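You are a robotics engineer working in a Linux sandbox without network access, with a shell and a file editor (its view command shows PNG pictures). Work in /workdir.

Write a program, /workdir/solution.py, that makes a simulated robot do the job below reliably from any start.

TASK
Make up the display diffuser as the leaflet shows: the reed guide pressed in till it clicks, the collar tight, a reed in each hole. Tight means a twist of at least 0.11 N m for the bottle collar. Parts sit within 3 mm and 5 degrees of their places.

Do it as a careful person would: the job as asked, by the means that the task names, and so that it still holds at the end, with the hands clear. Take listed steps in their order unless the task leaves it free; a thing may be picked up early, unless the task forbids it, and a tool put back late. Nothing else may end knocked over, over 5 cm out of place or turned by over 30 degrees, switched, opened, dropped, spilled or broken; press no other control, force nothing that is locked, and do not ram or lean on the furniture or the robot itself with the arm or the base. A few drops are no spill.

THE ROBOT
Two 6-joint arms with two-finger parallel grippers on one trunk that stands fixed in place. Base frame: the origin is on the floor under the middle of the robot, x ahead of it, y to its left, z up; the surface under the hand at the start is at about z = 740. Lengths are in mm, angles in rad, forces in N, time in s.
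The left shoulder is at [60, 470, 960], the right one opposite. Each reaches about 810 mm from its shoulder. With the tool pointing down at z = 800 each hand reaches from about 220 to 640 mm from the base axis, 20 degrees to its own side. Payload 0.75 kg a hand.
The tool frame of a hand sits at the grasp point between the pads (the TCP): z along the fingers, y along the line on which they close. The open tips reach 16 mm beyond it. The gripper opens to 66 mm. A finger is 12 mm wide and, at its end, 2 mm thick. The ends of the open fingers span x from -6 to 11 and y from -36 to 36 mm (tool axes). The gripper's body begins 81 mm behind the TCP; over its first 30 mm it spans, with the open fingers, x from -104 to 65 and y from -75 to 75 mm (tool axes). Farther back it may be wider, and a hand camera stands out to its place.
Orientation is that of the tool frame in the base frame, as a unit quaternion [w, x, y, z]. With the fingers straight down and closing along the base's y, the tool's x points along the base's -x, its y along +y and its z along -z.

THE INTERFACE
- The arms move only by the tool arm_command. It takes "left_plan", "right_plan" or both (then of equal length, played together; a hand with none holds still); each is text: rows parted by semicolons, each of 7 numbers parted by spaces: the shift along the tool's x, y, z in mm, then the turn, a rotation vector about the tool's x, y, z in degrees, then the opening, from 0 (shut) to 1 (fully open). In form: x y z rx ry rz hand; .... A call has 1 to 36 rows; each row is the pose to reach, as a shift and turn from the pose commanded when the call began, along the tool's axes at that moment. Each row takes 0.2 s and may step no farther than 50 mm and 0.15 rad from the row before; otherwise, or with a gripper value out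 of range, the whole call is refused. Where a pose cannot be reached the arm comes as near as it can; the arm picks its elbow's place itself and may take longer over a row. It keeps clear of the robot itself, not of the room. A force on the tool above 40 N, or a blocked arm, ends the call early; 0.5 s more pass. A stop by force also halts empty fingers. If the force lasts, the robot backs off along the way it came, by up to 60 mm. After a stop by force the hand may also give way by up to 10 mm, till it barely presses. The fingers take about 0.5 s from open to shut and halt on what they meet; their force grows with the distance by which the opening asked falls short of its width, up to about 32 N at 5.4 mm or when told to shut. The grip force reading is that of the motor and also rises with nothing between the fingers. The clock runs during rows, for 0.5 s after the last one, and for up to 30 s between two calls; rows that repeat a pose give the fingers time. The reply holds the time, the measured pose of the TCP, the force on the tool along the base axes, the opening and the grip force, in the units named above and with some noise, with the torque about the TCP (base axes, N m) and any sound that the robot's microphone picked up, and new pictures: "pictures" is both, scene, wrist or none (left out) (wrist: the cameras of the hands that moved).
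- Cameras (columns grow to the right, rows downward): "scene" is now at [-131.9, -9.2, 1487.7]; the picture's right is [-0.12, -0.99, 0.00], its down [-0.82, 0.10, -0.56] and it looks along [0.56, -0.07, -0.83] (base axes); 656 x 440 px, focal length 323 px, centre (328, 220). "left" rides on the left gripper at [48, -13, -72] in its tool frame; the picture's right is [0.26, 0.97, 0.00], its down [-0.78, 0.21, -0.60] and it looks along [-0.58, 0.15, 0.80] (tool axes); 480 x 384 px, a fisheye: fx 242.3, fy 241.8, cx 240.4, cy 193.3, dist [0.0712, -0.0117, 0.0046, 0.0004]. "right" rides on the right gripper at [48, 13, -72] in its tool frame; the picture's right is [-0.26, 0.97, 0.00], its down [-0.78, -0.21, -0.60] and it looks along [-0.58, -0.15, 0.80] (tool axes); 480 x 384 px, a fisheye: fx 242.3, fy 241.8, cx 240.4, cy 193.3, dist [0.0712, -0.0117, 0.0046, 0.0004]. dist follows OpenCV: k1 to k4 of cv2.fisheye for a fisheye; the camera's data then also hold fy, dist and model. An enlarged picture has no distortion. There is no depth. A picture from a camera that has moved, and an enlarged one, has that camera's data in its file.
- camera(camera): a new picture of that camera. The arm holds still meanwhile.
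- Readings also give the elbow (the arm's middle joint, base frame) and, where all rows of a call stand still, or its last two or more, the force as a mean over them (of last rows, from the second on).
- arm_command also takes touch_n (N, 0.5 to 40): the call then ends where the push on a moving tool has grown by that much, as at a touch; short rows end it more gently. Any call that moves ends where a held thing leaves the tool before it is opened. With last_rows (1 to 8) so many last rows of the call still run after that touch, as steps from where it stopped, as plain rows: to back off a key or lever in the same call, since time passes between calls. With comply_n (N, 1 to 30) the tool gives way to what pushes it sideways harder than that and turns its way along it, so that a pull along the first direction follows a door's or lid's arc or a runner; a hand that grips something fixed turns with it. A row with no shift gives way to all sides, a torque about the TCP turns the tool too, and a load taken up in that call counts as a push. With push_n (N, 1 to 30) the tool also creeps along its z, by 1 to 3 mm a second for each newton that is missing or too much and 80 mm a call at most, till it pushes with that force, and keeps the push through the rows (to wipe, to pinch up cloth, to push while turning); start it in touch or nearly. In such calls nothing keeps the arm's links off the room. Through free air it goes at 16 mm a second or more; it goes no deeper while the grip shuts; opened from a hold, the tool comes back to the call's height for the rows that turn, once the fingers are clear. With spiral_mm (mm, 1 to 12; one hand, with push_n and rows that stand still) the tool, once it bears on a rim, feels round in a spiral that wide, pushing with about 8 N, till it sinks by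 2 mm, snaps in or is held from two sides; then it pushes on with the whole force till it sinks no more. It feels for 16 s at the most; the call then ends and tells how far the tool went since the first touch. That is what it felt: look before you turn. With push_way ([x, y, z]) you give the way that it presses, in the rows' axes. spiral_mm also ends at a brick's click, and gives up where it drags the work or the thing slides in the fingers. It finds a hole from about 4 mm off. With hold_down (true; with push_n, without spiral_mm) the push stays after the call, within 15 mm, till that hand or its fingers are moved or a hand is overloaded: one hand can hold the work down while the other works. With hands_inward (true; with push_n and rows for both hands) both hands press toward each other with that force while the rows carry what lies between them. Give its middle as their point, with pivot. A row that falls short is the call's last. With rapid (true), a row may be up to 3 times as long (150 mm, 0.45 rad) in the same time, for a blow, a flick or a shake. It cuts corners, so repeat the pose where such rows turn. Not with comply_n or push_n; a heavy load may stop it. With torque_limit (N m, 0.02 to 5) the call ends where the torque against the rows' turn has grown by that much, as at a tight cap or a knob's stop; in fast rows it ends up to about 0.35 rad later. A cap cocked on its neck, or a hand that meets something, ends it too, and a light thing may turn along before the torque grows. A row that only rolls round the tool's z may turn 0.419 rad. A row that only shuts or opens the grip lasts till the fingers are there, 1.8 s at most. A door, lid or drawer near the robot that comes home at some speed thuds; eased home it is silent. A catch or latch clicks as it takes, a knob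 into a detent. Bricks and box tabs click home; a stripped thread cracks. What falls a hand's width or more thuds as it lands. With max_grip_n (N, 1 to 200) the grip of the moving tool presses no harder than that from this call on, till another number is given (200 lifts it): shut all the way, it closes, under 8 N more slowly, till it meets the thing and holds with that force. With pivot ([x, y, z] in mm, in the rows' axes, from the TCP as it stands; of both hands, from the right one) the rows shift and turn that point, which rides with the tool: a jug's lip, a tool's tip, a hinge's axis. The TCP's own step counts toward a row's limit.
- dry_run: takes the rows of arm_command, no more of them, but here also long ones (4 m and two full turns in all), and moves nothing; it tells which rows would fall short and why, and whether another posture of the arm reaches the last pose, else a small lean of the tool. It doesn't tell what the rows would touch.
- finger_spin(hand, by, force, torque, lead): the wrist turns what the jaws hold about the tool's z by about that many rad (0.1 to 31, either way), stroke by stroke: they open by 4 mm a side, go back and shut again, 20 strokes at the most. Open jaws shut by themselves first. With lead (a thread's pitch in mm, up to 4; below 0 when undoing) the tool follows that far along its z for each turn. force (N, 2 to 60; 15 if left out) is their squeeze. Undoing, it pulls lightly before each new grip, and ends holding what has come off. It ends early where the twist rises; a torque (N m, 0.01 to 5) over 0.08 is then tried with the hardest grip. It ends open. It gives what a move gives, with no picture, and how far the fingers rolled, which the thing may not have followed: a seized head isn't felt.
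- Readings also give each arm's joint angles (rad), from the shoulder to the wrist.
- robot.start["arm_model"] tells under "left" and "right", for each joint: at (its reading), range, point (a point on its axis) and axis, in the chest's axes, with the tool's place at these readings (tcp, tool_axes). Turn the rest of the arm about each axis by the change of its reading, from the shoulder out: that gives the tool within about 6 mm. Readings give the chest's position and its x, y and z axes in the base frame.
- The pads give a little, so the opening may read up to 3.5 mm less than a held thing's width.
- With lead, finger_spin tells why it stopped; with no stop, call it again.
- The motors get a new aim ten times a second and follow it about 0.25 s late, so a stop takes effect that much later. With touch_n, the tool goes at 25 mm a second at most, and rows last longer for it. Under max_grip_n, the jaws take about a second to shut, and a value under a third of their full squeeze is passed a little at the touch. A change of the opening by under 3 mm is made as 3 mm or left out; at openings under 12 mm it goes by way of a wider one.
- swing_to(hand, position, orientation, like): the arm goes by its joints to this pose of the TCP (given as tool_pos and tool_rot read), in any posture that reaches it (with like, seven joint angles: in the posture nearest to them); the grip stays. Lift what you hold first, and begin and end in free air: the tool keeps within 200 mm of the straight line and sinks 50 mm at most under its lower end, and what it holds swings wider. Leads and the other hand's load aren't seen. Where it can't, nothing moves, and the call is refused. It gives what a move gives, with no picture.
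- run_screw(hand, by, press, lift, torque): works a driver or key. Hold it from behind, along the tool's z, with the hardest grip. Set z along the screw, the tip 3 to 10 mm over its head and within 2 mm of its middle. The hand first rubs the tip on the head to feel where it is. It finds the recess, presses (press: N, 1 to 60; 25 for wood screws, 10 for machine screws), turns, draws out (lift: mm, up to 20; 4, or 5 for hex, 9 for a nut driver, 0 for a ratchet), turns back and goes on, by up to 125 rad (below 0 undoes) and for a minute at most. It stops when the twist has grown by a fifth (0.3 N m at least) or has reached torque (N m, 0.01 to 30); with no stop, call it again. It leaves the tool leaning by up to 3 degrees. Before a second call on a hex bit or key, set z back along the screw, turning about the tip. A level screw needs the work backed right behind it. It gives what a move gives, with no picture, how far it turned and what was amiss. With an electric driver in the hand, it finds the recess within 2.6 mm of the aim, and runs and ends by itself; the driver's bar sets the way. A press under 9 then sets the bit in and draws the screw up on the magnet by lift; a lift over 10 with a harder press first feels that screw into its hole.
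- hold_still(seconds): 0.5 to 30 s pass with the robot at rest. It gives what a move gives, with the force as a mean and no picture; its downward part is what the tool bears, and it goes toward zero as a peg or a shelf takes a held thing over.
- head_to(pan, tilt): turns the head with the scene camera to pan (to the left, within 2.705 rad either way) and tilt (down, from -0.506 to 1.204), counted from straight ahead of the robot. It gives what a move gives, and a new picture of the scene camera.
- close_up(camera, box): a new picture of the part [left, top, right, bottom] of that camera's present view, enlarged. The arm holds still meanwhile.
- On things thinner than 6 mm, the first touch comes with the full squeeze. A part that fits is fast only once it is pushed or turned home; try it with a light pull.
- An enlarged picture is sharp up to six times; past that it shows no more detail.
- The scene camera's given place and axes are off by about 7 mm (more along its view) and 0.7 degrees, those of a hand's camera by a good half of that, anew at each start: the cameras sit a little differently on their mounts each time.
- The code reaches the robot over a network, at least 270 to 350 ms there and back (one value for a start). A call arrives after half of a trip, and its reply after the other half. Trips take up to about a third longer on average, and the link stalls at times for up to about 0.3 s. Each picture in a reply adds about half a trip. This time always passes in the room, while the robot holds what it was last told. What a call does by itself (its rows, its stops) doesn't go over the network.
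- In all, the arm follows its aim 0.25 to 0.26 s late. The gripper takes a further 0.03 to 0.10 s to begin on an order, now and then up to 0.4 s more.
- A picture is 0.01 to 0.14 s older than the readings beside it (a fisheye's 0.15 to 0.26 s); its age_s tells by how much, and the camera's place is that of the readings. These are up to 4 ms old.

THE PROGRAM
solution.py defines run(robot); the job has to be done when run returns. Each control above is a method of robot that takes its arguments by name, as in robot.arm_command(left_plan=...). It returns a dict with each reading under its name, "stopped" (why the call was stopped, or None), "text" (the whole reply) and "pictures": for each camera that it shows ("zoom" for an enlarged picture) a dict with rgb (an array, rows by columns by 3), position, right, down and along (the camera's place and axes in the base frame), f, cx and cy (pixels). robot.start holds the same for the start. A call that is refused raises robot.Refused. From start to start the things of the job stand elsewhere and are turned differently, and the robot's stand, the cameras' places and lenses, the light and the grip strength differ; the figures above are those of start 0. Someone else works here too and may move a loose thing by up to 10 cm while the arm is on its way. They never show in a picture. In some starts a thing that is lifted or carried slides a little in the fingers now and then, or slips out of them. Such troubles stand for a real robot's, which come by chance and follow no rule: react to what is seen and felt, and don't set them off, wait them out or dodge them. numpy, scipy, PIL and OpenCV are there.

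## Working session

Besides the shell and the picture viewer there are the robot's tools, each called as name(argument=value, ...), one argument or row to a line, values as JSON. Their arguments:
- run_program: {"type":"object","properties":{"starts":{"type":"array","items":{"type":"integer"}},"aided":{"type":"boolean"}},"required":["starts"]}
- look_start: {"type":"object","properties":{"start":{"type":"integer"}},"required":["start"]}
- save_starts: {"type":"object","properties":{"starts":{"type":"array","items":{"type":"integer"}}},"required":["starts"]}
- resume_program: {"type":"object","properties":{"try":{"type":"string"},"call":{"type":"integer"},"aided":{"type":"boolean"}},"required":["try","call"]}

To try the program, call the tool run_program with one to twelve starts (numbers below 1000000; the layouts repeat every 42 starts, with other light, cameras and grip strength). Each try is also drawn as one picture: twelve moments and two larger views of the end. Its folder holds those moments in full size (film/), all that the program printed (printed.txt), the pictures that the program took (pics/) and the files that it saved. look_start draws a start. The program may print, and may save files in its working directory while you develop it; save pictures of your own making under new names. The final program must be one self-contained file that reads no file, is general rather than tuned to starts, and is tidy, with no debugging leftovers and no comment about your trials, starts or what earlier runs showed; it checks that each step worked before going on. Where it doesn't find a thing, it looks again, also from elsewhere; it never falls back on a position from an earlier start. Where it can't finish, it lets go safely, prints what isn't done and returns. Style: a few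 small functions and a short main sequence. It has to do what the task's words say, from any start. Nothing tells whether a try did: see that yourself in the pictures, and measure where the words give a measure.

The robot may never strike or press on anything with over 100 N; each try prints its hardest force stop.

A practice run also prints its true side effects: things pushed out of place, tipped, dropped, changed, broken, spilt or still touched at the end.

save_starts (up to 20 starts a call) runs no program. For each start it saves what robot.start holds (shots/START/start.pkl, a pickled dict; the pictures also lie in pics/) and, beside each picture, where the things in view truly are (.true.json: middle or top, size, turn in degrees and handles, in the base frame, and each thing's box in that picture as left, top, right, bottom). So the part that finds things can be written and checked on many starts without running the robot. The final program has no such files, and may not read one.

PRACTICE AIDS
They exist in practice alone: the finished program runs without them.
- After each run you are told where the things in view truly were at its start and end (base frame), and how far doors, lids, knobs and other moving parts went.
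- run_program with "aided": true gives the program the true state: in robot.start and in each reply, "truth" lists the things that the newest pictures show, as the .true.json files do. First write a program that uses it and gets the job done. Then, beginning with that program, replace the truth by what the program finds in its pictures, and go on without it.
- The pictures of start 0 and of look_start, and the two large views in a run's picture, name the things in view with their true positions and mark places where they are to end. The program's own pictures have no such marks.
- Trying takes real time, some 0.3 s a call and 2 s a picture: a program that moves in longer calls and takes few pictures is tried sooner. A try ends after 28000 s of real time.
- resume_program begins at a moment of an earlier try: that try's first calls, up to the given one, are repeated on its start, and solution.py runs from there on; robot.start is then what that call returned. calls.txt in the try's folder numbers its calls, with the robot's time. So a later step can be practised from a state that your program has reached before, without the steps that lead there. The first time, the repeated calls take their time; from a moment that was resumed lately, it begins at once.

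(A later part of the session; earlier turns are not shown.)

```bash
cd /workdir; wc -l src/*.py; cat src/p8_job.py
```

```text
  129 src/p0_head.py
  210 src/p1_view.py
  297 src/p2_arm.py
   90 src/p3_board.py
  114 src/p4_parts.py
  160 src/p5_bench.py
  211 src/p6_plan.py
  305 src/p7_hands.py
  348 src/p8_job.py
 1864 total

# ---------------------------------------------------------------- the job

THREAD_PITCH, TIGHT = 3.0, 0.16
BOTTLE_HEIGHT, NECK, GUIDE_HEIGHT, COLLAR_HEIGHT = 43.0, 43.0, 43.5, 41.5


def height_on(bench, arm, shape, target, height):
    """How high above the target's middle two cameras show a part, if it stands straight there."""
    hide = [body.hull() for body in bench.parts.values() if body.shape is not target.shape]
    views = anchored(bench, arm, arm, target, target.p + height / 2 * UP, target.shape.size + 40, hide)
    seen = search_again(views, Body(shape, target.p + height * UP))
    if seen.support < 0.35 or seen.merit < 2.5 or length((seen.p - target.p)[:2]) > 4 or angle(seen.axis, UP) > 0.2:
        raise Setback('the %s does not sit straight on the %s' % (shape.name, target.shape.name))
    bench.parts[shape] = Body(shape, seen.p)
    return seen.p[2] - target.p[2]


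def on_neck(bench, shape):
    part, bottle = locate(bench, shape), bench.parts[BOTTLE]
    return length((part.p - bottle.p)[:2]) < 6 and angle(part.axis, UP) < 0.2


def seat_bottle(bench):
    plinth = bench.plinth
    arm = fetch(bench, BOTTLE, plinth.p + BOTTLE_HEIGHT * UP, 0.75)
    lower_into(bench, arm, plinth, 17, 17, 13)
    let_go(bench, arm)
    if abs(height_on(bench, arm, BOTTLE, plinth, BOTTLE_HEIGHT) - BOTTLE_HEIGHT) > 2.5:
        raise Setback('the bottle is not down in the recess')
    bench.parts[BOTTLE].p[2] = plinth.p[2] + BOTTLE_HEIGHT


def clicked(bench):
    return any('snap' in arm.heard for arm in bench.arms)


def press_home(bench, arm, bottle):
    """Press on the middle of the guide with the shut fingers till it clicks, or bears more than the click takes."""
    spin, lean = grid(np.arange(24) * np.pi / 12, np.arange(-0.4, 0.41, 0.1))
    R, face = facing(spin, lean), (GUIDE_HEIGHT + GUIDE.height / 2) * UP
    tips = np.column_stack([3 + 5 * np.clip(lean / 0.1, -1, 1), 0 * lean, 0 * lean + 16.5])
    hand = face - np.einsum('nij,nj->ni', R, tips)
    best = np.argmin(rate(bench, arm, bottle.p + hand, R, 0, 30, [bottle, bench.parts[GUIDE]]) + np.abs(lean))
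    hand, R, tip = hand[best], R[best], tips[best]
    visit(bench, arm, bottle.p + hand + 30 * UP, R)
    height_on(bench, arm, GUIDE, bottle, GUIDE_HEIGHT + 1)
    arm.grip(0)
    arm.poise(bottle.p + hand + 6 * UP, R, tip, within=1.0)
    arm.feel(-14 * UP)
    forces = [0.0, 0.0]
    while len(forces) < 30 and min(forces[-2:]) < (12 if clicked(bench) else 32) and arm.bear(2.0, bottle.p + face, tip):
        forces.append(arm.force[2])
    arm.ease()
    arm.glide(bottle.p + hand + 30 * UP, R)
    arm.grip(JAWS)
    if not clicked(bench) and max(forces) < 30:
        raise Setback('the reed guide has not clicked')


def seat_guide(bench):
    bottle = bench.parts[BOTTLE]
    arm = nearest_first(bench, bottle.p)[0]
    if not clicked(bench) and not on_neck(bench, GUIDE):
        arm = fetch(bench, GUIDE, bottle.p + GUIDE_HEIGHT * UP, 0.45)
        lower_into(bench, arm, bottle, NECK, 6, 2)
        let_go(bench, arm)
    press_home(bench, arm, bottle)
    if height_on(bench, arm, GUIDE, bottle, GUIDE_HEIGHT) > GUIDE_HEIGHT + 3:
        raise Setback('the reed guide has not gone home')
    bench.parts[GUIDE].p = bottle.p + GUIDE_HEIGHT * UP


def screw_path(arm, middle, most):
    """The joint angles that turn the hand clockwise down the thread, by so much or as far as the arm goes."""
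    (p, R), path = arm.pose(), [arm.q]
    for turned in np.arange(0.1, most, 0.1):
        Q = turn(-turned * UP)
        q = arm.joints(middle + Q @ (p - middle) - turned / (2 * np.pi) * THREAD_PITCH * UP, Q @ R, path[-1])
        if not within(q):
            break
        path.append(q)
    return path


def twist(bench, arm, press, most):
    """Give the held collar a turn on the neck, bearing down on it, and leave it there; true if it got tight."""
    held, bench.parts[COLLAR], arm.held = arm.held, arm.carried(), None
    path = screw_path(arm, bench.parts[COLLAR].p, most)
    for share in (0.5, 1):
        arm.load = -share * press
        arm.follow([path[0] + arm.sag(path[0])])
    aims, twists, tight = arm.aims(path), [], False
    for k in range(1, len(aims), 4):
        free = arm.follow(aims[k:k + 4])
        twists.append(arm.torque[2])
        tight = len(twists) > 2 and np.mean(twists[-3:]) > arm.drag + TIGHT and min(twists[-3:]) > arm.drag + TIGHT / 2
        if tight or not free or abs(arm.width - arm.span) > 3:
            break
    if len(twists) > 2:
        arm.drag = min(arm.drag, np.median(twists))
    arm.load = 0.0
    arm.ease()
    draw_back(arm, held)
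    return tight


def best_stroke(bench, arm, collar):
    """The hold on the collar, and the tool's axes, from which the hand can turn it far with little lean."""
    spins, strokes = bearing(collar.p - arm.base) + np.arange(2.4, -2.41, -0.1), []
    for lean in np.arange(0, 0.61, 0.1):
        own = facing(0, lean).T
        held, R = Body(COLLAR, PAD * UP - COLLAR.grips[0] * own[:, 2], own), facing(spins, lean)
        p = collar.p - R @ held.p
        free = rate(bench, arm, p, R, opening_for(COLLAR), run_up(held), bench.parts.values()) < SQUEEZE
        bounds = np.flatnonzero(np.diff(np.r_[0, free, 0])).reshape(-1, 2)
        strokes += [(0.1 * (end - start - 1) - 4 * lean, 0.1 * (end - start - 1), held, R[start]) for start, end in bounds]
    if not strokes:
        raise Failed('no hand can turn the collar')
    return max(strokes, key=lambda stroke: stroke[0])[1:]


def tighten(bench, arm, bottle):
    """Turn the collar, stroke by stroke, till it is down and the twist has risen enough; once down, bear on it harder."""
    tight, press = False, 19
    for _ in range(24):
        collar = bench.parts[COLLAR]
        span, held, R = best_stroke(bench, arm, collar)
        if not tight:
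            visit(bench, arm, collar.p - R @ held.p - run_up(held) * R[:, 2], R, opening_for(COLLAR))
        height = height_on(bench, arm, COLLAR, bottle, max(collar.p[2] - bottle.p[2], COLLAR_HEIGHT))
        if tight and height < COLLAR_HEIGHT + 4:
            return
        if tight:
            raise Setback('the collar is stuck before it is down')
        clasp(arm, Body(COLLAR, bottle.p + max(height, COLLAR_HEIGHT) * UP), held, R)
        tight = twist(bench, arm, press, span)
        press = min(press + 2 * (height < COLLAR_HEIGHT + 1), 27)
    raise Setback('the collar does not get tight')


def screw_collar(bench):
    bottle = bench.parts[BOTTLE]
    arm = nearest_first(bench, bottle.p)[0]
    if not on_neck(bench, COLLAR):
        arm = fetch(bench, COLLAR, bottle.p + (COLLAR_HEIGHT + 6) * UP, 0.45)
        lower_into(bench, arm, bottle, GUIDE_HEIGHT + GUIDE.height / 2, 16, 5)
        twist(bench, arm, 10, 2.5)
    tighten(bench, arm, bottle)
    bench.parts[COLLAR].p = bottle.p + COLLAR_HEIGHT * UP


def watch(bench, watcher):
    """Put a hand's camera beside the bottle, across the sight of the head's."""
    R = facing(-watcher.side * np.pi / 2, 0.3)
    travel(bench, watcher, bench.parts[COLLAR].p + [0, 200 * watcher.side, 160] - R @ watcher.mount[0], R)


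def find_holes(bench, arm, watcher):
    """The top of the guide, turned so that its holes lie where the pictures are darkest."""
    collar = bench.parts[COLLAR]
    views = anchored(bench, arm, watcher, collar, collar.p + 10 * UP, 35)
    mouths = [Body(MOUTH, collar.p + 10 * UP, turn(yaw * UP)) for yaw in np.radians(np.arange(0, 72, 3))]
    mouth = min(mouths, key=lambda mouth: sum(view.sample(view.tone, view.project(mouth.at(MOUTH.holes - UP))).sum()
                                              for view in views))
    mouth = search(views, [mouth], np.zeros((1, 3)), 0.8, [1, 1, 0.01, 0.001, 0.001, 0.05], 1)
    if mouth.support < 0.35:
        raise Setback('the holes of the guide are not to be seen')
    return mouth


def find_reeds(bench):
    """Look for the reeds that are still loose."""
    for views in lookouts(bench):
        bench.lying = bench.reeds_in(views)[:len(MOUTH.holes) - len(bench.standing)]
        bench.lying = [reed for reed in bench.lying if reed.merit > 0.45]
        if bench.lying:
            return
    raise Failed('a reed is nowhere to be seen')


def take_reed(bench, arm, watcher):
    """Take the loose reed that is easiest to take, by one of its ends."""
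    ways = []
    for k, reed in enumerate(list(bench.lying)):
        for R in (reed.R, reed.R * [1, -1, -1]):
            bench.lying[k] = Body(REED, reed.p, R)
            ways += [(pick.cost + 2 * abs(lean_of(pick.held) - np.pi / 2) - 3 * reed.merit, k, R, pick)
                     for pick in picks(bench, arm, bench.lying[k], np.radians([60, 75, 90, 105]))]
        bench.lying[k] = reed
    if not ways:
        raise Setback('no reed can be taken')
    _, k, R, pick = min(ways, key=lambda way: way[0])
    aside = (pick.p[1] - bench.plinth.p[1]) * arm.side > 60
    take(bench, pick, Body(REED, bench.lying.pop(k).p, R), watcher if aside else None)


def hanging(arm, point):
    """The tool pose at which the held reed hangs straight down with its tip at a point."""
    p = point
    for _ in range(3):
        p, R = upright(arm, facing(bearing(p - arm.base), lean_of(arm.held)), point)
    return p, R


def sight_reed(bench, arm, watcher, mouth):
    """See from two sides how the reed hangs; true if it was about as thought."""
    reed, bunch = arm.carried(), mouth.p + COLLAR.corners * [0.65, 0.65, 5] + 60 * UP
    views = anchored(bench, arm, watcher, mouth, mouth.p + 70 * UP, 115, [body.hull() for body in (reed, *bench.standing)])
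    views = [view.without([bunch] if bench.standing else []) for view in views]
    pad, across, steps = reed.at(REED.grips[0] * UP), arm.pose()[1][:, 1], np.arange(-8, 9)
    swings = [turn(a * across + b * np.cross(across, UP)) for a, b, _ in box(np.arange(-0.2, 0.21, 0.02), (-0.02, 0, 0.02), 0)]
    seen = search(views, [Body(REED, pad + Q @ (reed.p - pad), Q @ reed.R) for Q in swings], box(steps, steps, 0), 1.0,
                  [2, 2, 0.01, 0.02, 0.02, 0.02], 4)
    if len(views) < 2 or seen.support < 0.5:
        return False
    arm.carry(seen)
    return angle(seen.axis, reed.axis) < 0.03


def stand_reed(bench, arm, watcher, mouth, hole):
    """Lower the held reed through a hole, along its inner side and clear of the guide's skirt, and let it go from a light grip."""
    entry, beside = 0.89 * hole, mouth.p + [-28, 28 * arm.side, 28]
    travel(bench, arm, *hanging(arm, beside))
    for _ in range(8):
        if sight_reed(bench, arm, watcher, mouth):
            arm.glide(*hanging(arm, mouth.at(entry) + 20 * UP))
            arm.poise(*hanging(arm, mouth.at(entry) + 9 * UP), arm.held.at(REED.foot))
            if arm.feel(-22 * UP):
                break
            arm.glide(*hanging(arm, mouth.at(entry) + 25 * UP))
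        arm.glide(*hanging(arm, beside))
    else:
        raise Setback('the reed does not go into its hole')
    p, R = hanging(arm, mouth.at(0.6 * hole) - 70 * UP)
    arm.advance(p - arm.pose()[0], max_grip_n=LIGHT_GRIP)
    arm.grip(14)
    back = heading(bearing(-R[:, 2]))
    arm.glide(p + 25 * UP + 10 * back, R)
    arm.glide(p + 50 * UP + 100 * back, R)


def filled(view, mouth, hole):
    """Whether the tan of a reed crosses the pale far rim of a hole."""
    colours = cv2.GaussianBlur(view.rgb + np.float32(4), (0, 0), 1)
    rim = mouth.at(hole) + 2.8 * heading(bearing(mouth.p - view.p) + np.linspace(-0.7, 0.7, 13))
    rim, face = (view.sample(colours, view.project(points)) for points in (rim, mouth.at(circle([0, 0, 0], 4.5, 40)[0])))
    pale = np.percentile(face, 90, 0)
    return np.max(rim[:, 0] / rim[:, 2]) > 1.27 * pale[0] / pale[2]


def empty_holes(bench, arm):
    """Look which holes have no reed yet; first come those that the arm and the head's camera find at the back."""
    mouth = bench.mouth
    view = bench.scene.picture(mouth.p, 60).without(arm.solids())
    moved = misplacement(view.without([reed.hull() for reed in bench.standing]), mouth, 0.01)
    if moved is None:
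        raise Setback('the holes of the guide are not where they were')
    bench.shift_plinth(moved * (1 - UP))
    front = unit((arm.base - mouth.p) * (1 - UP)) + 0.5 * unit((view.p - mouth.p) * (1 - UP))
    bench.standing = [Body(REED, mouth.at(hole) + 10 * UP) for hole in MOUTH.holes if filled(view, mouth, hole)]
    return sorted((hole for hole in MOUTH.holes if not filled(view, mouth, hole)), key=lambda hole: mouth.at(hole) @ front)


def add_reed(bench):
    """Stand a reed in the next empty hole."""
    arm, watcher = nearest_first(bench, bench.rails[1].p)
    if not bench.mouth:
        find_reeds(bench)
        find_plinth(bench)
        watch(bench, watcher)
        bench.mouth = find_holes(bench, arm, watcher)
    holes = empty_holes(bench, arm)
    if not holes:
        return
    if not bench.lying:
        find_reeds(bench)
    take_reed(bench, arm, watcher)
    if watcher.parked:
        watch(bench, watcher)
    stand_reed(bench, arm, watcher, bench.mouth, holes[0])
    if len(empty_holes(bench, arm)) >= len(holes):
        raise Setback('the reed does not stand in its hole')


def free_hand(bench, arm):
    """Put down what a hand holds, draw it back and park it."""
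    if arm.held:
        if arm.held.shape is not REED and not check_grip(arm):
            arm.carry(arm.carried().moved(-arm.held.shape.height / 2 * UP))
        put_down(bench, arm, arm)
    elif not arm.parked:
        arm.grip(max(arm.opening, min(arm.width + 20, JAWS)))
        p, R = arm.pose()
        if within(arm.joints(p - 30 * R[:, 2], R, arm.q)):
            arm.glide(p - 30 * R[:, 2], R)
    park(bench, [other for other in bench.arms if other is not arm])


def recover(bench):
    """After a setback, get the hands empty and out of the way, and doubt all that was seen."""
    for arm in 3 * bench.arms:
        try:
            free_hand(bench, arm)
        except Setback as setback:
            print('Setback:', setback)
        if arm.lost and arm.lost.shape is not REED:
            bench.parts[arm.lost.shape] = bench.fallen(arm.lost)
        arm.lost = None
    bench.sure, bench.lying = False, []


def survey(bench):
    for shape in (BOTTLE, GUIDE, COLLAR):
        locate(bench, shape)


def persevere(bench, step, tries=6):
    """Do a step, and after a setback do it again."""
    for _ in range(tries):
        try:
            return step(bench)
        except Setback as setback:
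            print('Setback:', setback)
            recover(bench)
            find_plinth(bench)
    raise Failed('too many setbacks')


def build(bench, steps):
    """Work through the steps, and strike each off when it is done."""
    try:
        while steps:
            persevere(bench, steps[0][0])
            del steps[0]
    except Failed:
        recover(bench)
        raise
    park(bench)


def run(robot):
    steps = [(survey, 'finding the parts'), (seat_bottle, 'the bottle'), (seat_guide, 'the reed guide'),
             (screw_collar, 'the collar')] + [(add_reed, 'a reed')] * len(MOUTH.holes)
    try:
        build(set_up(robot), steps)
    except (Failed, Setback, robot.Refused) as reason:
        print('Stopped: %s. Not done: %s.' % (reason, ', '.join(name for _, name in steps) or 'parking the arms'))
```

```bash
cd /workdir; cat src/p6_plan.py src/p7_hands.py
```

```text
# ---------------------------------------------------------------- planning

PAD = np.array([1.0, 0.0, 11.0])
SQUEEZE = 15.0
SPINS = turn(np.outer(np.arange(48) * np.pi / 24, UP))
Pick = namedtuple('Pick', 'cost arm held p R')


def within(q):
    return np.all((q > LOWEST + [0.05, 0.05, 0.15, 0.05, 0.05, 0.05]) & (q < HIGHEST - 0.05), -1)


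def strain(q):
    """How awkward a posture is."""
    elbow = 2 * np.maximum(1.1 - q[..., 2], 0) + np.maximum(q[..., 2] - 2.4, 0)
    wrist = 0.3 * np.abs(q[..., 3]) + 2 * np.maximum(0.5 - np.abs(q[..., 4]), 0) + 0.1 * np.abs(q[..., 5])
    return np.where(within(q), 4 * elbow ** 2 + wrist, np.inf)


def rate(bench, arm, p, R, opening, back=0.0, but=(), shown=None):
    """The cost of each of these tool poses; endless where the hand cannot be, or cannot come from so far back.

    A pose with hardly any room costs more than SQUEEZE.
    shown is a point that the hand should not hide from the camera on the head.
    """
    lean = angle(R[..., 2], -UP)
    cost = np.maximum(*(strain(arm.joints(p - k * R[..., 2], R)) for k in (0, back)))
    cost = np.where(lean < 1.1, cost + 0.6 * lean + 2 * np.abs(R[..., 2, 1]), np.inf)
    fit, points = np.isfinite(cost), hand_points(opening)
    if back:
        points = np.vstack([points, points[::3] - back / 2 * UP, points[::3] - back * UP])
    cloud = p[fit, None] + points @ np.swapaxes(R[fit], 1, 2)
    margin = np.minimum(3.0 - 0.07 * points[:, 2], 10)
    for body in bench.things(but):
        room = np.min(body.distance(cloud) - margin, -1)
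        cost[fit] += np.where(room > -5, np.exp(-np.abs(room) / 6) + 3 * np.maximum(-room, 0) + SQUEEZE * (room < -1.5), np.inf)
    if shown is not None:
        sight = unit(bench.scene.view.p - shown)
        aside = np.where((cloud - shown) @ sight > 25, length(np.cross(cloud - shown, sight)), np.inf)
        cost[fit] += 2 * np.exp(-aside.min(-1) / 15)
    return cost


def viewing(arm, target, distance, R):
    """Where the TCP is when the hand's camera has a target well in view."""
    return target - np.asarray(distance)[..., None] * (R @ unit([-0.3, 0.1 * arm.side, 0.95])) - R @ arm.mount[0]


def vantage(bench, arms, target, distance, radius, but=()):
    """The arm and the pose from which a ball round a point is best seen."""
    azimuth, pitch, far = grid(np.arange(12) * np.pi / 6, np.arange(-0.75, 0.8, 0.25), distance * np.array([1, 1.3, 1.7]))
    R, rim, options = facing(azimuth, pitch), circle(target, radius, 8)[0], []
    for rank, arm in enumerate(arms):
        p = viewing(arm, target, far, R)
        eyes = p + R @ arm.mount[0]
        sights = rim[:, None] + unit(eyes[:, None] - rim)[:, :, None] * np.arange(10, 160, 10)[:, None]
        hidden = np.mean(bench.room(sights, but).min(-1) < 2, -1)
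        cost = rate(bench, arm, p - 15 * UP, R, JAWS) + 2 * far / distance + 6 * hidden + 0.3 * rank
        options.append((cost.min(), rank, p[cost.argmin()], R[cost.argmin()]))
    cost, rank, p, R = min(options)
    if not np.isfinite(cost):
        raise Setback('no hand can get a look')
    return arms[rank], p, R


def opening_for(shape):
    return min(2 * shape.radius + 15, JAWS)


def run_up(held):
    """How far the hand draws back to be clear of what it holds."""
    return max(35 - held.hull()[:, 2].min(), 35) if held.shape is not REED else 40.0


def lean_of(held):
    """By how much the tool leans when it holds this part upright."""
    return np.arctan2(-held.axis[0], -held.axis[2]) if abs(held.axis[1]) < 0.8 else np.pi / 2


def hold_of(shape, height, lean):
    """A part in the tool's frame. The guide is taken higher by as much as a leaning fingertip dips, to keep its plug free."""
    own = facing(0, lean).T
    dip = 9 * np.sin(lean) if shape is GUIDE and height == GUIDE.grips[0] and 0 < lean < 0.5 else 0
    return Body(shape, PAD - (height + dip) * own[:, 2], own)


def picks(bench, arm, part, leans):
    """The best way to take a part for each of these leans of the tool against the part's axis."""
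    axes = facing(bearing(part.axis), np.pi - angle(part.axis, UP)) @ SPINS
    but = [part, bench.table, bench.felt] if part.shape is REED else [part]
    found = []
    for lean in leans:
        best = Pick(np.inf, arm, None, None, None)
        for rank, height in enumerate(part.shape.grips):
            if best.cost < 2 + rank ** 2:
                break
            held = hold_of(part.shape, height, lean)
            R = axes @ held.R.T
            p = part.p - R @ held.p
            cost = rate(bench, arm, p, R, opening_for(part.shape), run_up(held), but) + rank ** 2
            if cost.min() < best.cost:
                best = Pick(cost.min(), arm, held, p[cost.argmin()], R[cost.argmin()])
        found += [best] if best.held else []
    return found


def face_picks(bench, arm, part):
    """The best way to take a small part that lies on its side by its faces: a last resort, to bring it nearer."""
    if part.shape is BOTTLE or abs(part.axis[2]) > 0.4:
        return []
    across, swing, lean = grid((-np.pi / 2, np.pi / 2), np.arange(-0.6, 0.61, 0.15), np.arange(0, 1.1, 0.05))
    R = facing(bearing(part.axis) + across + swing, lean)
    p = part.p - R @ PAD
    cost = rate(bench, arm, p, R, opening_for(part.shape), 45, [part]) + 3 * np.abs(swing) + 6
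    best = cost.argmin()
    return [Pick(cost[best], arm, Body(part.shape, PAD, frame([0, 1.0, 0])), p[best], R[best])]


def placings(held, centre, tilt):
    """The tool poses, all round, at which a held part has its middle at this point and this tilt."""
    lean = lean_of(held)
    R = facing(0, lean - np.copysign(tilt, lean))
    R = SPINS @ turn_onto(R @ held.axis, R @ facing(0, lean)[2]) @ R
    return centre - R @ held.p, R


def best_placing(bench, arm, held, centre, tilt, but=(), shown=None):
    """The cost and the tool pose of the best way to bring a held part there; a lying one must be takable from its top."""
    p, R = placings(held, centre, tilt)
    cost = rate(bench, arm, p, R, opening_for(held.shape), run_up(held), but, shown)
    cost[bench.room(p[:, None] + held.hull() @ np.swapaxes(R, 1, 2), [bench.table, bench.felt, *but]).min(1) < 5] = np.inf
    if tilt == np.pi / 2 and held.shape is not REED:
        again = facing(bearing(-R @ held.axis), 0.7)
        cost += np.minimum(rate(bench, arm, centre - again @ PAD, again, opening_for(held.shape), 40, but), 6)
    return cost.min(), p[cost.argmin()], R[cost.argmin()]


def free_spots(bench, arms, but=()):
    """Level, roomy places that these arms reach with ease, the best first."""
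    places = bench.board.centre + box(np.arange(-140, 161, 20), np.arange(-300, 301, 20), 0) @ bench.board.R.T
    rim = bench.felt.distance(places + 400 * UP)
    places[:, 2] = bench.floor(places)
    room = np.minimum(bench.room(places + 12 * UP, [bench.table, bench.felt, *but]), 2 * np.abs(rim))
    far = np.max([length((places - arm.base)[:, :2]) for arm in arms], 0)
    cost = np.exp((55 - room) / 25) + (np.maximum(far - 480, 0) / 100) ** 2 + 0.3 * (rim > 0)
    spots = []
    while len(spots) < 5 and np.isfinite(cost.min()):
        spots.append(places[cost.argmin()])
        cost[(length(places - spots[-1]) < 50) | (room < 40)] = np.inf
    return spots


def best_stop(bench, arms, held, but=()):
    """The cost, pose and tilt at which the first of these arms best puts a part down, as upright as it can."""
    spots = free_spots(bench, arms, but)
    for tilt in [np.pi / 2] if held.shape is REED else [0, np.pi / 2, np.pi]:
        if abs(abs(lean_of(held)) - tilt) < 1.1:
            middle = max(held.shape.radius, 10) if tilt == np.pi / 2 else held.shape.height / 2
            cost, p, R = min(((cost + 0.2 * rank, p, R) for rank, spot in enumerate(spots) for cost, p, R in
                              [best_placing(bench, arms[0], held, spot + middle * UP, tilt, but)]), key=lambda one: one[0])
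            if cost < SQUEEZE:
                return cost + 4 * tilt, p, R
    return np.inf, None, None


def nearest_first(bench, point):
    return sorted(bench.arms, key=lambda arm: length((point - arm.base)[:2]))


def stack(bench):
    """The plinth and the parts that stand on it."""
    return [body for body in (bench.plinth, *bench.parts.values()) if length((body.p - bench.plinth.p)[:2]) < RECESS_RADIUS]


def next_move(bench, part, centre, most_lean):
    """The best way to take a part, and whether it can be fitted from that hold or has to be put down first."""
    arms, moves = nearest_first(bench, centre), []
    builders = [arm for arm in arms if arm is arms[0] or length((centre - arm.base)[:2]) < 540]
    leans = [lean for lean in np.radians(np.arange(-175, 181, 5)) if abs(abs(lean) - angle(part.axis, UP)) < 1.1]
    options = [pick for arm in arms for pick in picks(bench, arm, part, leans) + face_picks(bench, arm, part)]
    for pick in sorted(options, key=lambda pick: pick.cost):
        lean, least = abs(lean_of(pick.held)), min([move[0] for move in moves], default=np.inf)
        if pick.arm in builders and lean < most_lean and pick.cost < least:
            cost = best_placing(bench, pick.arm, pick.held, centre, 0, [part, *stack(bench)], centre + part.shape.foot)[0]
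            moves.append((pick.cost + cost + 3.5 * lean - 1.5 * lean_of(pick.held), pick, True))
        if pick.cost + 4 < least:
            moves.append((pick.cost + best_stop(bench, [pick.arm, arms[0]], pick.held, [part])[0] + 4, pick, False))
    cost, *move = min(moves, key=lambda move: move[0], default=[np.inf])
    if not np.isfinite(cost):
        raise Setback('no hand can take the %s' % part.shape.name)
    return move


def way_to(bench, arm, goal, lowest):
    """Joint angles that lead to the goal, no higher above this level than it takes to keep clear of everything."""
    points = np.vstack([hand_points(round(max(arm.width, arm.opening)))] + ([arm.held.hull()] if arm.held else []))
    ways = []
    for level, inward in zip(*grid(lowest + np.array([0, 30, 60, 100, 150, 220]), (0, 70))):
        stops = [arm.q, goal]
        for q in stops[:2]:
            p, R = arm.pose(q)
            rise = max(level - (p + points @ R.T)[:, 2].min(), 0)
            stops.insert(-1, np.clip(arm.joints(p + [-inward, 0, rise], R, q), LOWEST + 0.1, HIGHEST - 0.05) if rise + inward else q)
        p, R = arm.pose(np.vstack([np.linspace(a, b, count) for a, b, count in zip(stops, stops[1:], (6, 24, 6))]))
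        room = bench.room(p[:, None] + points @ np.swapaxes(R, 1, 2)).min(1)
        wanted = np.minimum(np.minimum(room[0] + 0.2 * length(p - p[0]), room[-1] + 0.2 * length(p - p[-1])), 30)
        ways.append((max(np.max(wanted - room), 3), len(ways), stops[1:]))
        if ways[-1][0] == 3:
            break
    return min(ways)[2]

# ---------------------------------------------------------------- moving and looking

def travel(bench, arm, p, R):
    """Take a hand to a pose, clear of everything on the bench."""
    goal = arm.joints(p, R)
    for _ in range(3):
        if arm.follow(np.repeat(arm.aims(way_to(bench, arm, goal, TABLE + (25 if arm.held else 130))), 2, 0)):
            return arm.swing(goal)
        if arm.reply['stopped']:
            break
    raise Setback('the %s arm was stopped on its way' % arm.name)


def parking(arm):
    return arm.shoulder + [250, 0, 90], facing(0, 0)


def park(bench, but=()):
    """Get the arms out of the way."""
    for arm in bench.arms:
        if arm not in but and not arm.parked:
            travel(bench, arm, *parking(arm))
            arm.parked = True


def visit(bench, arm, p, R, opening=JAWS, staying=None):
    park(bench, [arm, staying])
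    arm.grip(opening)
    travel(bench, arm, p, R)


def calibrate(bench, arm):
    """Look at the board from postures that differ as much as they can."""
    board = bench.board
    swing, pitch, roll, along, far = grid([-0.6, 0, 0.6], [-0.3, 0, 0.3, 0.6], [-0.9, 0, 0.9], [-100, 0, 100], [230, 320])
    target = board.seat + along[:, None] * board.R[:, 1]
    R = facing(bearing(target - arm.shoulder) + swing, pitch, roll + swing)
    p = viewing(arm, target, far, R)
    q = arm.joints(p, R)
    q = q[within(q) & (q[:, 2] < 2.3) & (q[:, 4] > 0.5) & (p[:, 2] > 900) & (p[:, 1] * arm.side > -200) &
          (p[:, 0] > 260) & (p[:, 0] < board.centre[0] + 110)]
    spread = q * [3, 2, 2, 1.5, 1.5, 0.7]
    choice, gaps = length(spread - spread.mean(0)).argmin(), np.inf
    for _ in range(min(len(q), 14)):
        visit(bench, arm, *arm.pose(q[choice]))
        arm.look(board)
        if len(arm.sightings) == 8:
            return
        gaps = np.minimum(gaps, length(spread - spread[choice]))
        choice = gaps.argmax()
    if len(arm.sightings) < 4:
        raise Failed('the %s hand cannot make out the board' % arm.name)


def set_up(robot):
    arms = [Arm(robot, 'left'), Arm(robot, 'right')]
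    for arm in arms:
        arm.swing(arm.joints(*parking(arm)))
        arm.parked = True
    bench = Bench(Scene(robot), arms)
    for arm in arms:
        calibrate(bench, arm)
    return bench


def plain(body):
    """Whether the pictures leave no doubt about this fit."""
    return body.merit > 3.0 and body.allround > 0.3 and body.merit * body.support > (1.6 if body.shape is BOTTLE else 2.1)


def look_at(bench, point, distance, radius, but=()):
    """A close-up from the hand that sees a point best."""
    arm, p, R = vantage(bench, nearest_first(bench, point), point, distance, 20, but)
    visit(bench, arm, p, R)
    return arm.picture(point, radius).without(arm.solids()[:2])


def lookouts(bench):
    """Sets of pictures of the table: from the head, then from the hands, first of what the platform hides."""
    park(bench)
    yield bench.tiles()
    x, y = bench.board.centre[:2]
    strip = box(bench.platform.p[0] + 30, y + np.array([200, 60, -80, -220, 340]), FELT + 11)
    rest = box([x - 100, x + 20, x + 140], y + np.array([100, -100, 300, -300]), FELT + 11)
    for point in [*strip, *rest]:
        try:
            yield [look_at(bench, point, 260, 125)]
        except Setback:
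            continue


def make_out(bench, view, guess):
    """The part near a guess, if the picture shows it plainly and it is not the other small part."""
    shape = guess.shape
    rivals = [shape] if shape is BOTTLE else [shape, COLLAR if shape is GUIDE else GUIDE]
    rough = [bench.resting(view, rival, guess.p, 0.3 * shape.height + 8) for rival in rivals]
    rough.append(Body(shape, view.on_level(view.project(rough[0].p), bench.fallen(rough[0]).p[2])))
    part = max([search_near([view], guess, 12, 0.08)] + [search_near([view], body, 4, 0.08) for body in rough], key=worth)
    return part if part.shape is shape and plain(part) else None


def inspect(bench, guess):
    """The part that a hand's camera finds where it is guessed to be, or None."""
    shape = guess.shape
    bench.parts[shape] = guess
    return make_out(bench, look_at(bench, guess.p, 170 + shape.height / 2, 1.5 * shape.size + 20, [guess]), guess)


def locate(bench, shape):
    """Find a part: where it was last seen, or else wherever the cameras show it."""
    if bench.sure and shape in bench.parts:
        return bench.parts[shape]
    part = shape in bench.parts and inspect(bench, bench.parts[shape])
    places = lookouts(bench)
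    while not part:
        bench.parts.pop(shape, None)
        views = next(places, None)
        if views is None:
            raise Failed('the %s is nowhere to be seen' % shape.name)
        guesses = bench.guesses(views, shape, 10)[:3] if len(views) > 1 else bench.guesses(views, shape, 5)[:1]
        part = next(filter(None, (inspect(bench, guess) for guess in guesses if guess.merit > 1.4)), None)
    bench.parts[shape], bench.sure = part, True
    return part


def misplacement(view, body, rise):
    """How far from its known place a picture shows an upright body that may be so far off in height, or None."""
    steps = np.arange(-8, 9)
    seen = search([view], [body], box(steps, steps, 0), 0.8, [2, 2, rise, 0.001, 0.001, 0.001], 1)
    return seen.p - body.p if seen.support > (0.3 if seen.merit > 4 else 0.45) and seen.count > 30 else None


def find_plinth(bench):
    """Look for the plinth where it was last seen, or else round about."""
    plinth, spread = bench.plinth, [3, 3, 0.01, 0.001, 0.001, 0.05]
    cells, rough, fine = np.arange(-120, 121, 40), np.arange(-20, 21, 2.5), np.arange(-8, 9)

    def fitted(view, guess):
        hidden = [body.hull() + guess.p - plinth.p for body in stack(bench)[1:]]
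        return search([view.without(hidden)], [guess], box(fine, fine, 0), 1.0, spread, 1)

    seen = fitted(bench.scene.picture(plinth.p, 90).without_robot(), plinth)
    if seen.support < 0.65:
        view = bench.scene.picture(plinth.p, 210).without_robot()
        guesses = [Body(PLINTH, plinth.p + [x, y, 0], turn(yaw * UP) @ plinth.R)
                   for x, y, yaw in box(cells, cells, np.linspace(-0.4, 0.4, 9))]
        guess = search([view], guesses, box(rough, rough, 0), 2.0, spread, 4)
        seen = max((fitted(view, guess.moved(shift)) for shift in box((0, -16, 16), 0, 0)), key=worth)
    if seen.support > 0.65:
        bench.shift_plinth((seen.p - plinth.p) * (1 - UP))
        plinth.R = seen.R


def anchored(bench, arm, eye, target, around, radius, hide=()):
    """Close-ups from the head and from the hand eye that agree on where the target stands."""
    far, near = (camera.picture(around, radius).without(arm.solids()) for camera in (bench.scene, eye))
    moved = misplacement(far.without(hide), target, 0.01)
    if moved is not None:
        bench.shift_plinth(moved * (1 - UP))
    parts, sighted = [body.hull() for body in bench.parts.values()], False
    for body, rise, hidden in ((bench.plinth, 1.5, [*hide, *parts]), (target, 0.01, hide)):
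        error = misplacement(near.without(hidden), body, rise)
        if error is not None:
            near, sighted = near.placed(near.p - error, near.R), True
            eye.errors[12:15] -= error
    if not sighted or (moved is None and error is None):
        raise Setback('the %s is not where it was' % target.shape.name)
    return [near] if moved is None else [far, near]


# ---------------------------------------------------------------- taking and putting

def clasp(arm, part, held, R):
    """From a little way back, bring the pads round a part and shut them."""
    p, way = part.p - R @ held.p, R[:, 2]
    if not (arm.glide(p - run_up(held) * way, R) and arm.glide(p - 12 * way, R)):
        raise Setback('the hand was stopped on its way to the %s' % part.shape.name)
    arm.poise(p - 6 * way, R, way=way, within=1.0)
    if not arm.feel(6 * way):
        arm.ease()
    arm.grip(0)
    arm.rest()
    if not np.ptp(held.hull()[:, 1]) / 2 < arm.width < 2.3 * part.shape.radius:
        raise Setback('the fingers have not got the %s' % part.shape.name)
    arm.carry(part)


def reed_near(view, reed):
    """Find a lying reed again: first its line, then where that line ends."""
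    turned = [Body(REED, reed.p, turn(yaw * UP) @ reed.R) for yaw in (0, -0.02, 0.02)]
    seen = search([view], turned, np.outer(np.arange(-9, 10), np.cross(reed.axis, UP)), 0.8, [1, 1, 0.3, 0.002, 0.002, 0.02], 3)
    steps, side = np.arange(-15, 15.1, 0.5), 4 * unit(np.cross(seen.axis, view.p - seen.p))
    axis = seen.at(np.outer(steps, UP) - REED.foot)
    on, left, right = (view.sample(view.tone[..., 0], view.project(axis + k * side)) for k in (0, 1, -1))
    ridge = on - np.maximum(left, right)
    seen.p += steps[np.argmax(np.cumsum(ridge - ridge[:8].mean() / 2) - 0.2 * np.abs(steps))] * seen.axis
    return seen


def take(bench, pick, part, staying=None):
    """Look at a part once more from just above it, take it and lift it."""
    arm, held, shape = pick.arm, pick.held, part.shape
    visit(bench, arm, pick.p - run_up(held) * pick.R[:, 2], pick.R, opening_for(shape), staying)
    if shape is REED:
        seen = reed_near(arm.picture(part.at(70 * UP), 90).without(arm.solids()[:2]), part)
    else:
        seen = search_near([arm.picture(part.p, 1.25 * shape.size + 14).without(arm.solids()[:2])], part, 7, 0.06)
    if seen.merit * seen.support < 1:
        bench.missed += [part] if shape is REED else []
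        raise Setback('the %s is no longer where it was' % shape.name)
    clasp(arm, seen, held, turn_onto(part.axis, seen.axis) @ pick.R)
    p, R = arm.pose()
    arm.glide(p - 40 * R[:, 2], R)


def check_grip(arm):
    """See how the part lies in the hand; true if it was made out."""
    part = arm.carried()
    view = arm.picture(part.p, 1.25 * part.shape.size + 14).without(arm.solids()[:2])
    seen = search_again([view], arm.carried(), part.shape.height / 2)
    made_out = seen.support > 0.45 and seen.merit > 1.2
    if made_out:
        arm.carry(seen)
    return made_out


def draw_back(arm, held):
    """Open the fingers and draw back from what they held in this way."""
    p, R = arm.pose()
    arm.grip(opening_for(held.shape))
    arm.glide(p - run_up(held) * R[:, 2], R)


def let_go(bench, arm):
    """Leave the held part where it is."""
    arm.ease()
    if arm.held.shape is not REED:
        bench.parts[arm.held.shape] = arm.carried()
    draw_back(arm, arm.held)


def put_down(bench, arm, taker):
    """Put the held part on a free place where the taker reaches it, as upright as can be."""
    _, p, R = best_stop(bench, [arm, taker], arm.held)
    if p is None:
        raise Setback('there is no place to put the %s down' % arm.held.shape.name)
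    travel(bench, arm, p + 20 * UP, R)
    arm.poise(p + 7 * UP, R, within=2.0)
    arm.feel(-60 * UP)
    let_go(bench, arm)


def fetch(bench, shape, centre, most_lean):
    """Get a part into a hand that can fit it with its middle at this point; on the way it is put down and turned as needed."""
    for _ in range(6):
        part = locate(bench, shape)
        pick, direct = next_move(bench, part, centre, most_lean)
        take(bench, pick, part)
        del bench.parts[shape]
        check_grip(pick.arm)
        if direct and abs(lean_of(pick.arm.held)) < most_lean + 0.15:
            return pick.arm
        put_down(bench, pick.arm, nearest_first(bench, centre)[0])
        bench.sure = False
    raise Setback('the %s will not stand upright' % shape.name)


def upright(arm, R, point):
    """The tool pose, near to these axes, at which the held part stands upright with its foot at a point."""
    R = turn_onto(R @ arm.held.axis, UP) @ R
    return point - R @ arm.held.at(arm.held.shape.foot), R


def lower_into(bench, arm, target, height, depth, least):
    """Line the held part up over a rim so high above the target's middle, and lower it till it stops, at least so deep."""
    shape, rim = arm.held.shape, target.p + height * UP
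    others = [body for body in stack(bench)[1:] if body is not target]
    _, _, R = best_placing(bench, arm, arm.held, rim - depth * UP - shape.foot, 0, stack(bench), rim)
    travel(bench, arm, *upright(arm, R, rim + 16 * UP))
    nudge = np.zeros(3)
    for attempt in range(10):
        part = arm.carried()
        hide = [body.hull() for body in (part, *others)]
        seen = search_again(anchored(bench, arm, arm, target, (part.p + target.p) / 2, target.shape.size + 40, hide),
                            arm.carried(), shape.height / 2)
        slid = length(seen.p - arm.carried().p) > 10 or angle(seen.axis, part.axis) > 0.35
        if seen.support > 0.52:
            arm.carry(seen)
        if slid or seen.merit < 1.2:
            raise Setback('the %s does not lie in the fingers as it did' % shape.name)
        rim, foot = target.p + height * UP, arm.held.at(shape.foot)
        p, R = upright(arm, R, rim + 5 * UP + nudge)
        miss = length(arm.off(p, R, foot)[:2])
        if miss > 0.5 or not attempt:
            arm.poise(p, R, foot)
        if miss < 1.5 and attempt:
            arm.feel(-(depth + 11) * UP)
            gap = arm.carried().at(shape.foot) - rim
            centred = length(gap[:2]) < 0.8 and gap[2] < 0.5
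            if -gap[2] > (least if attempt < 3 else min(least, 4)) or (centred and attempt > 5):
                return
            nudge = turn(2.4 * UP) @ nudge if nudge.any() and attempt % 2 else -1.1 * unit(arm.off(p, R, foot) * (1 - UP))
            arm.poise(*upright(arm, R, rim + 5 * UP + nudge), foot)
    raise Setback('the %s does not go in' % shape.name)
```

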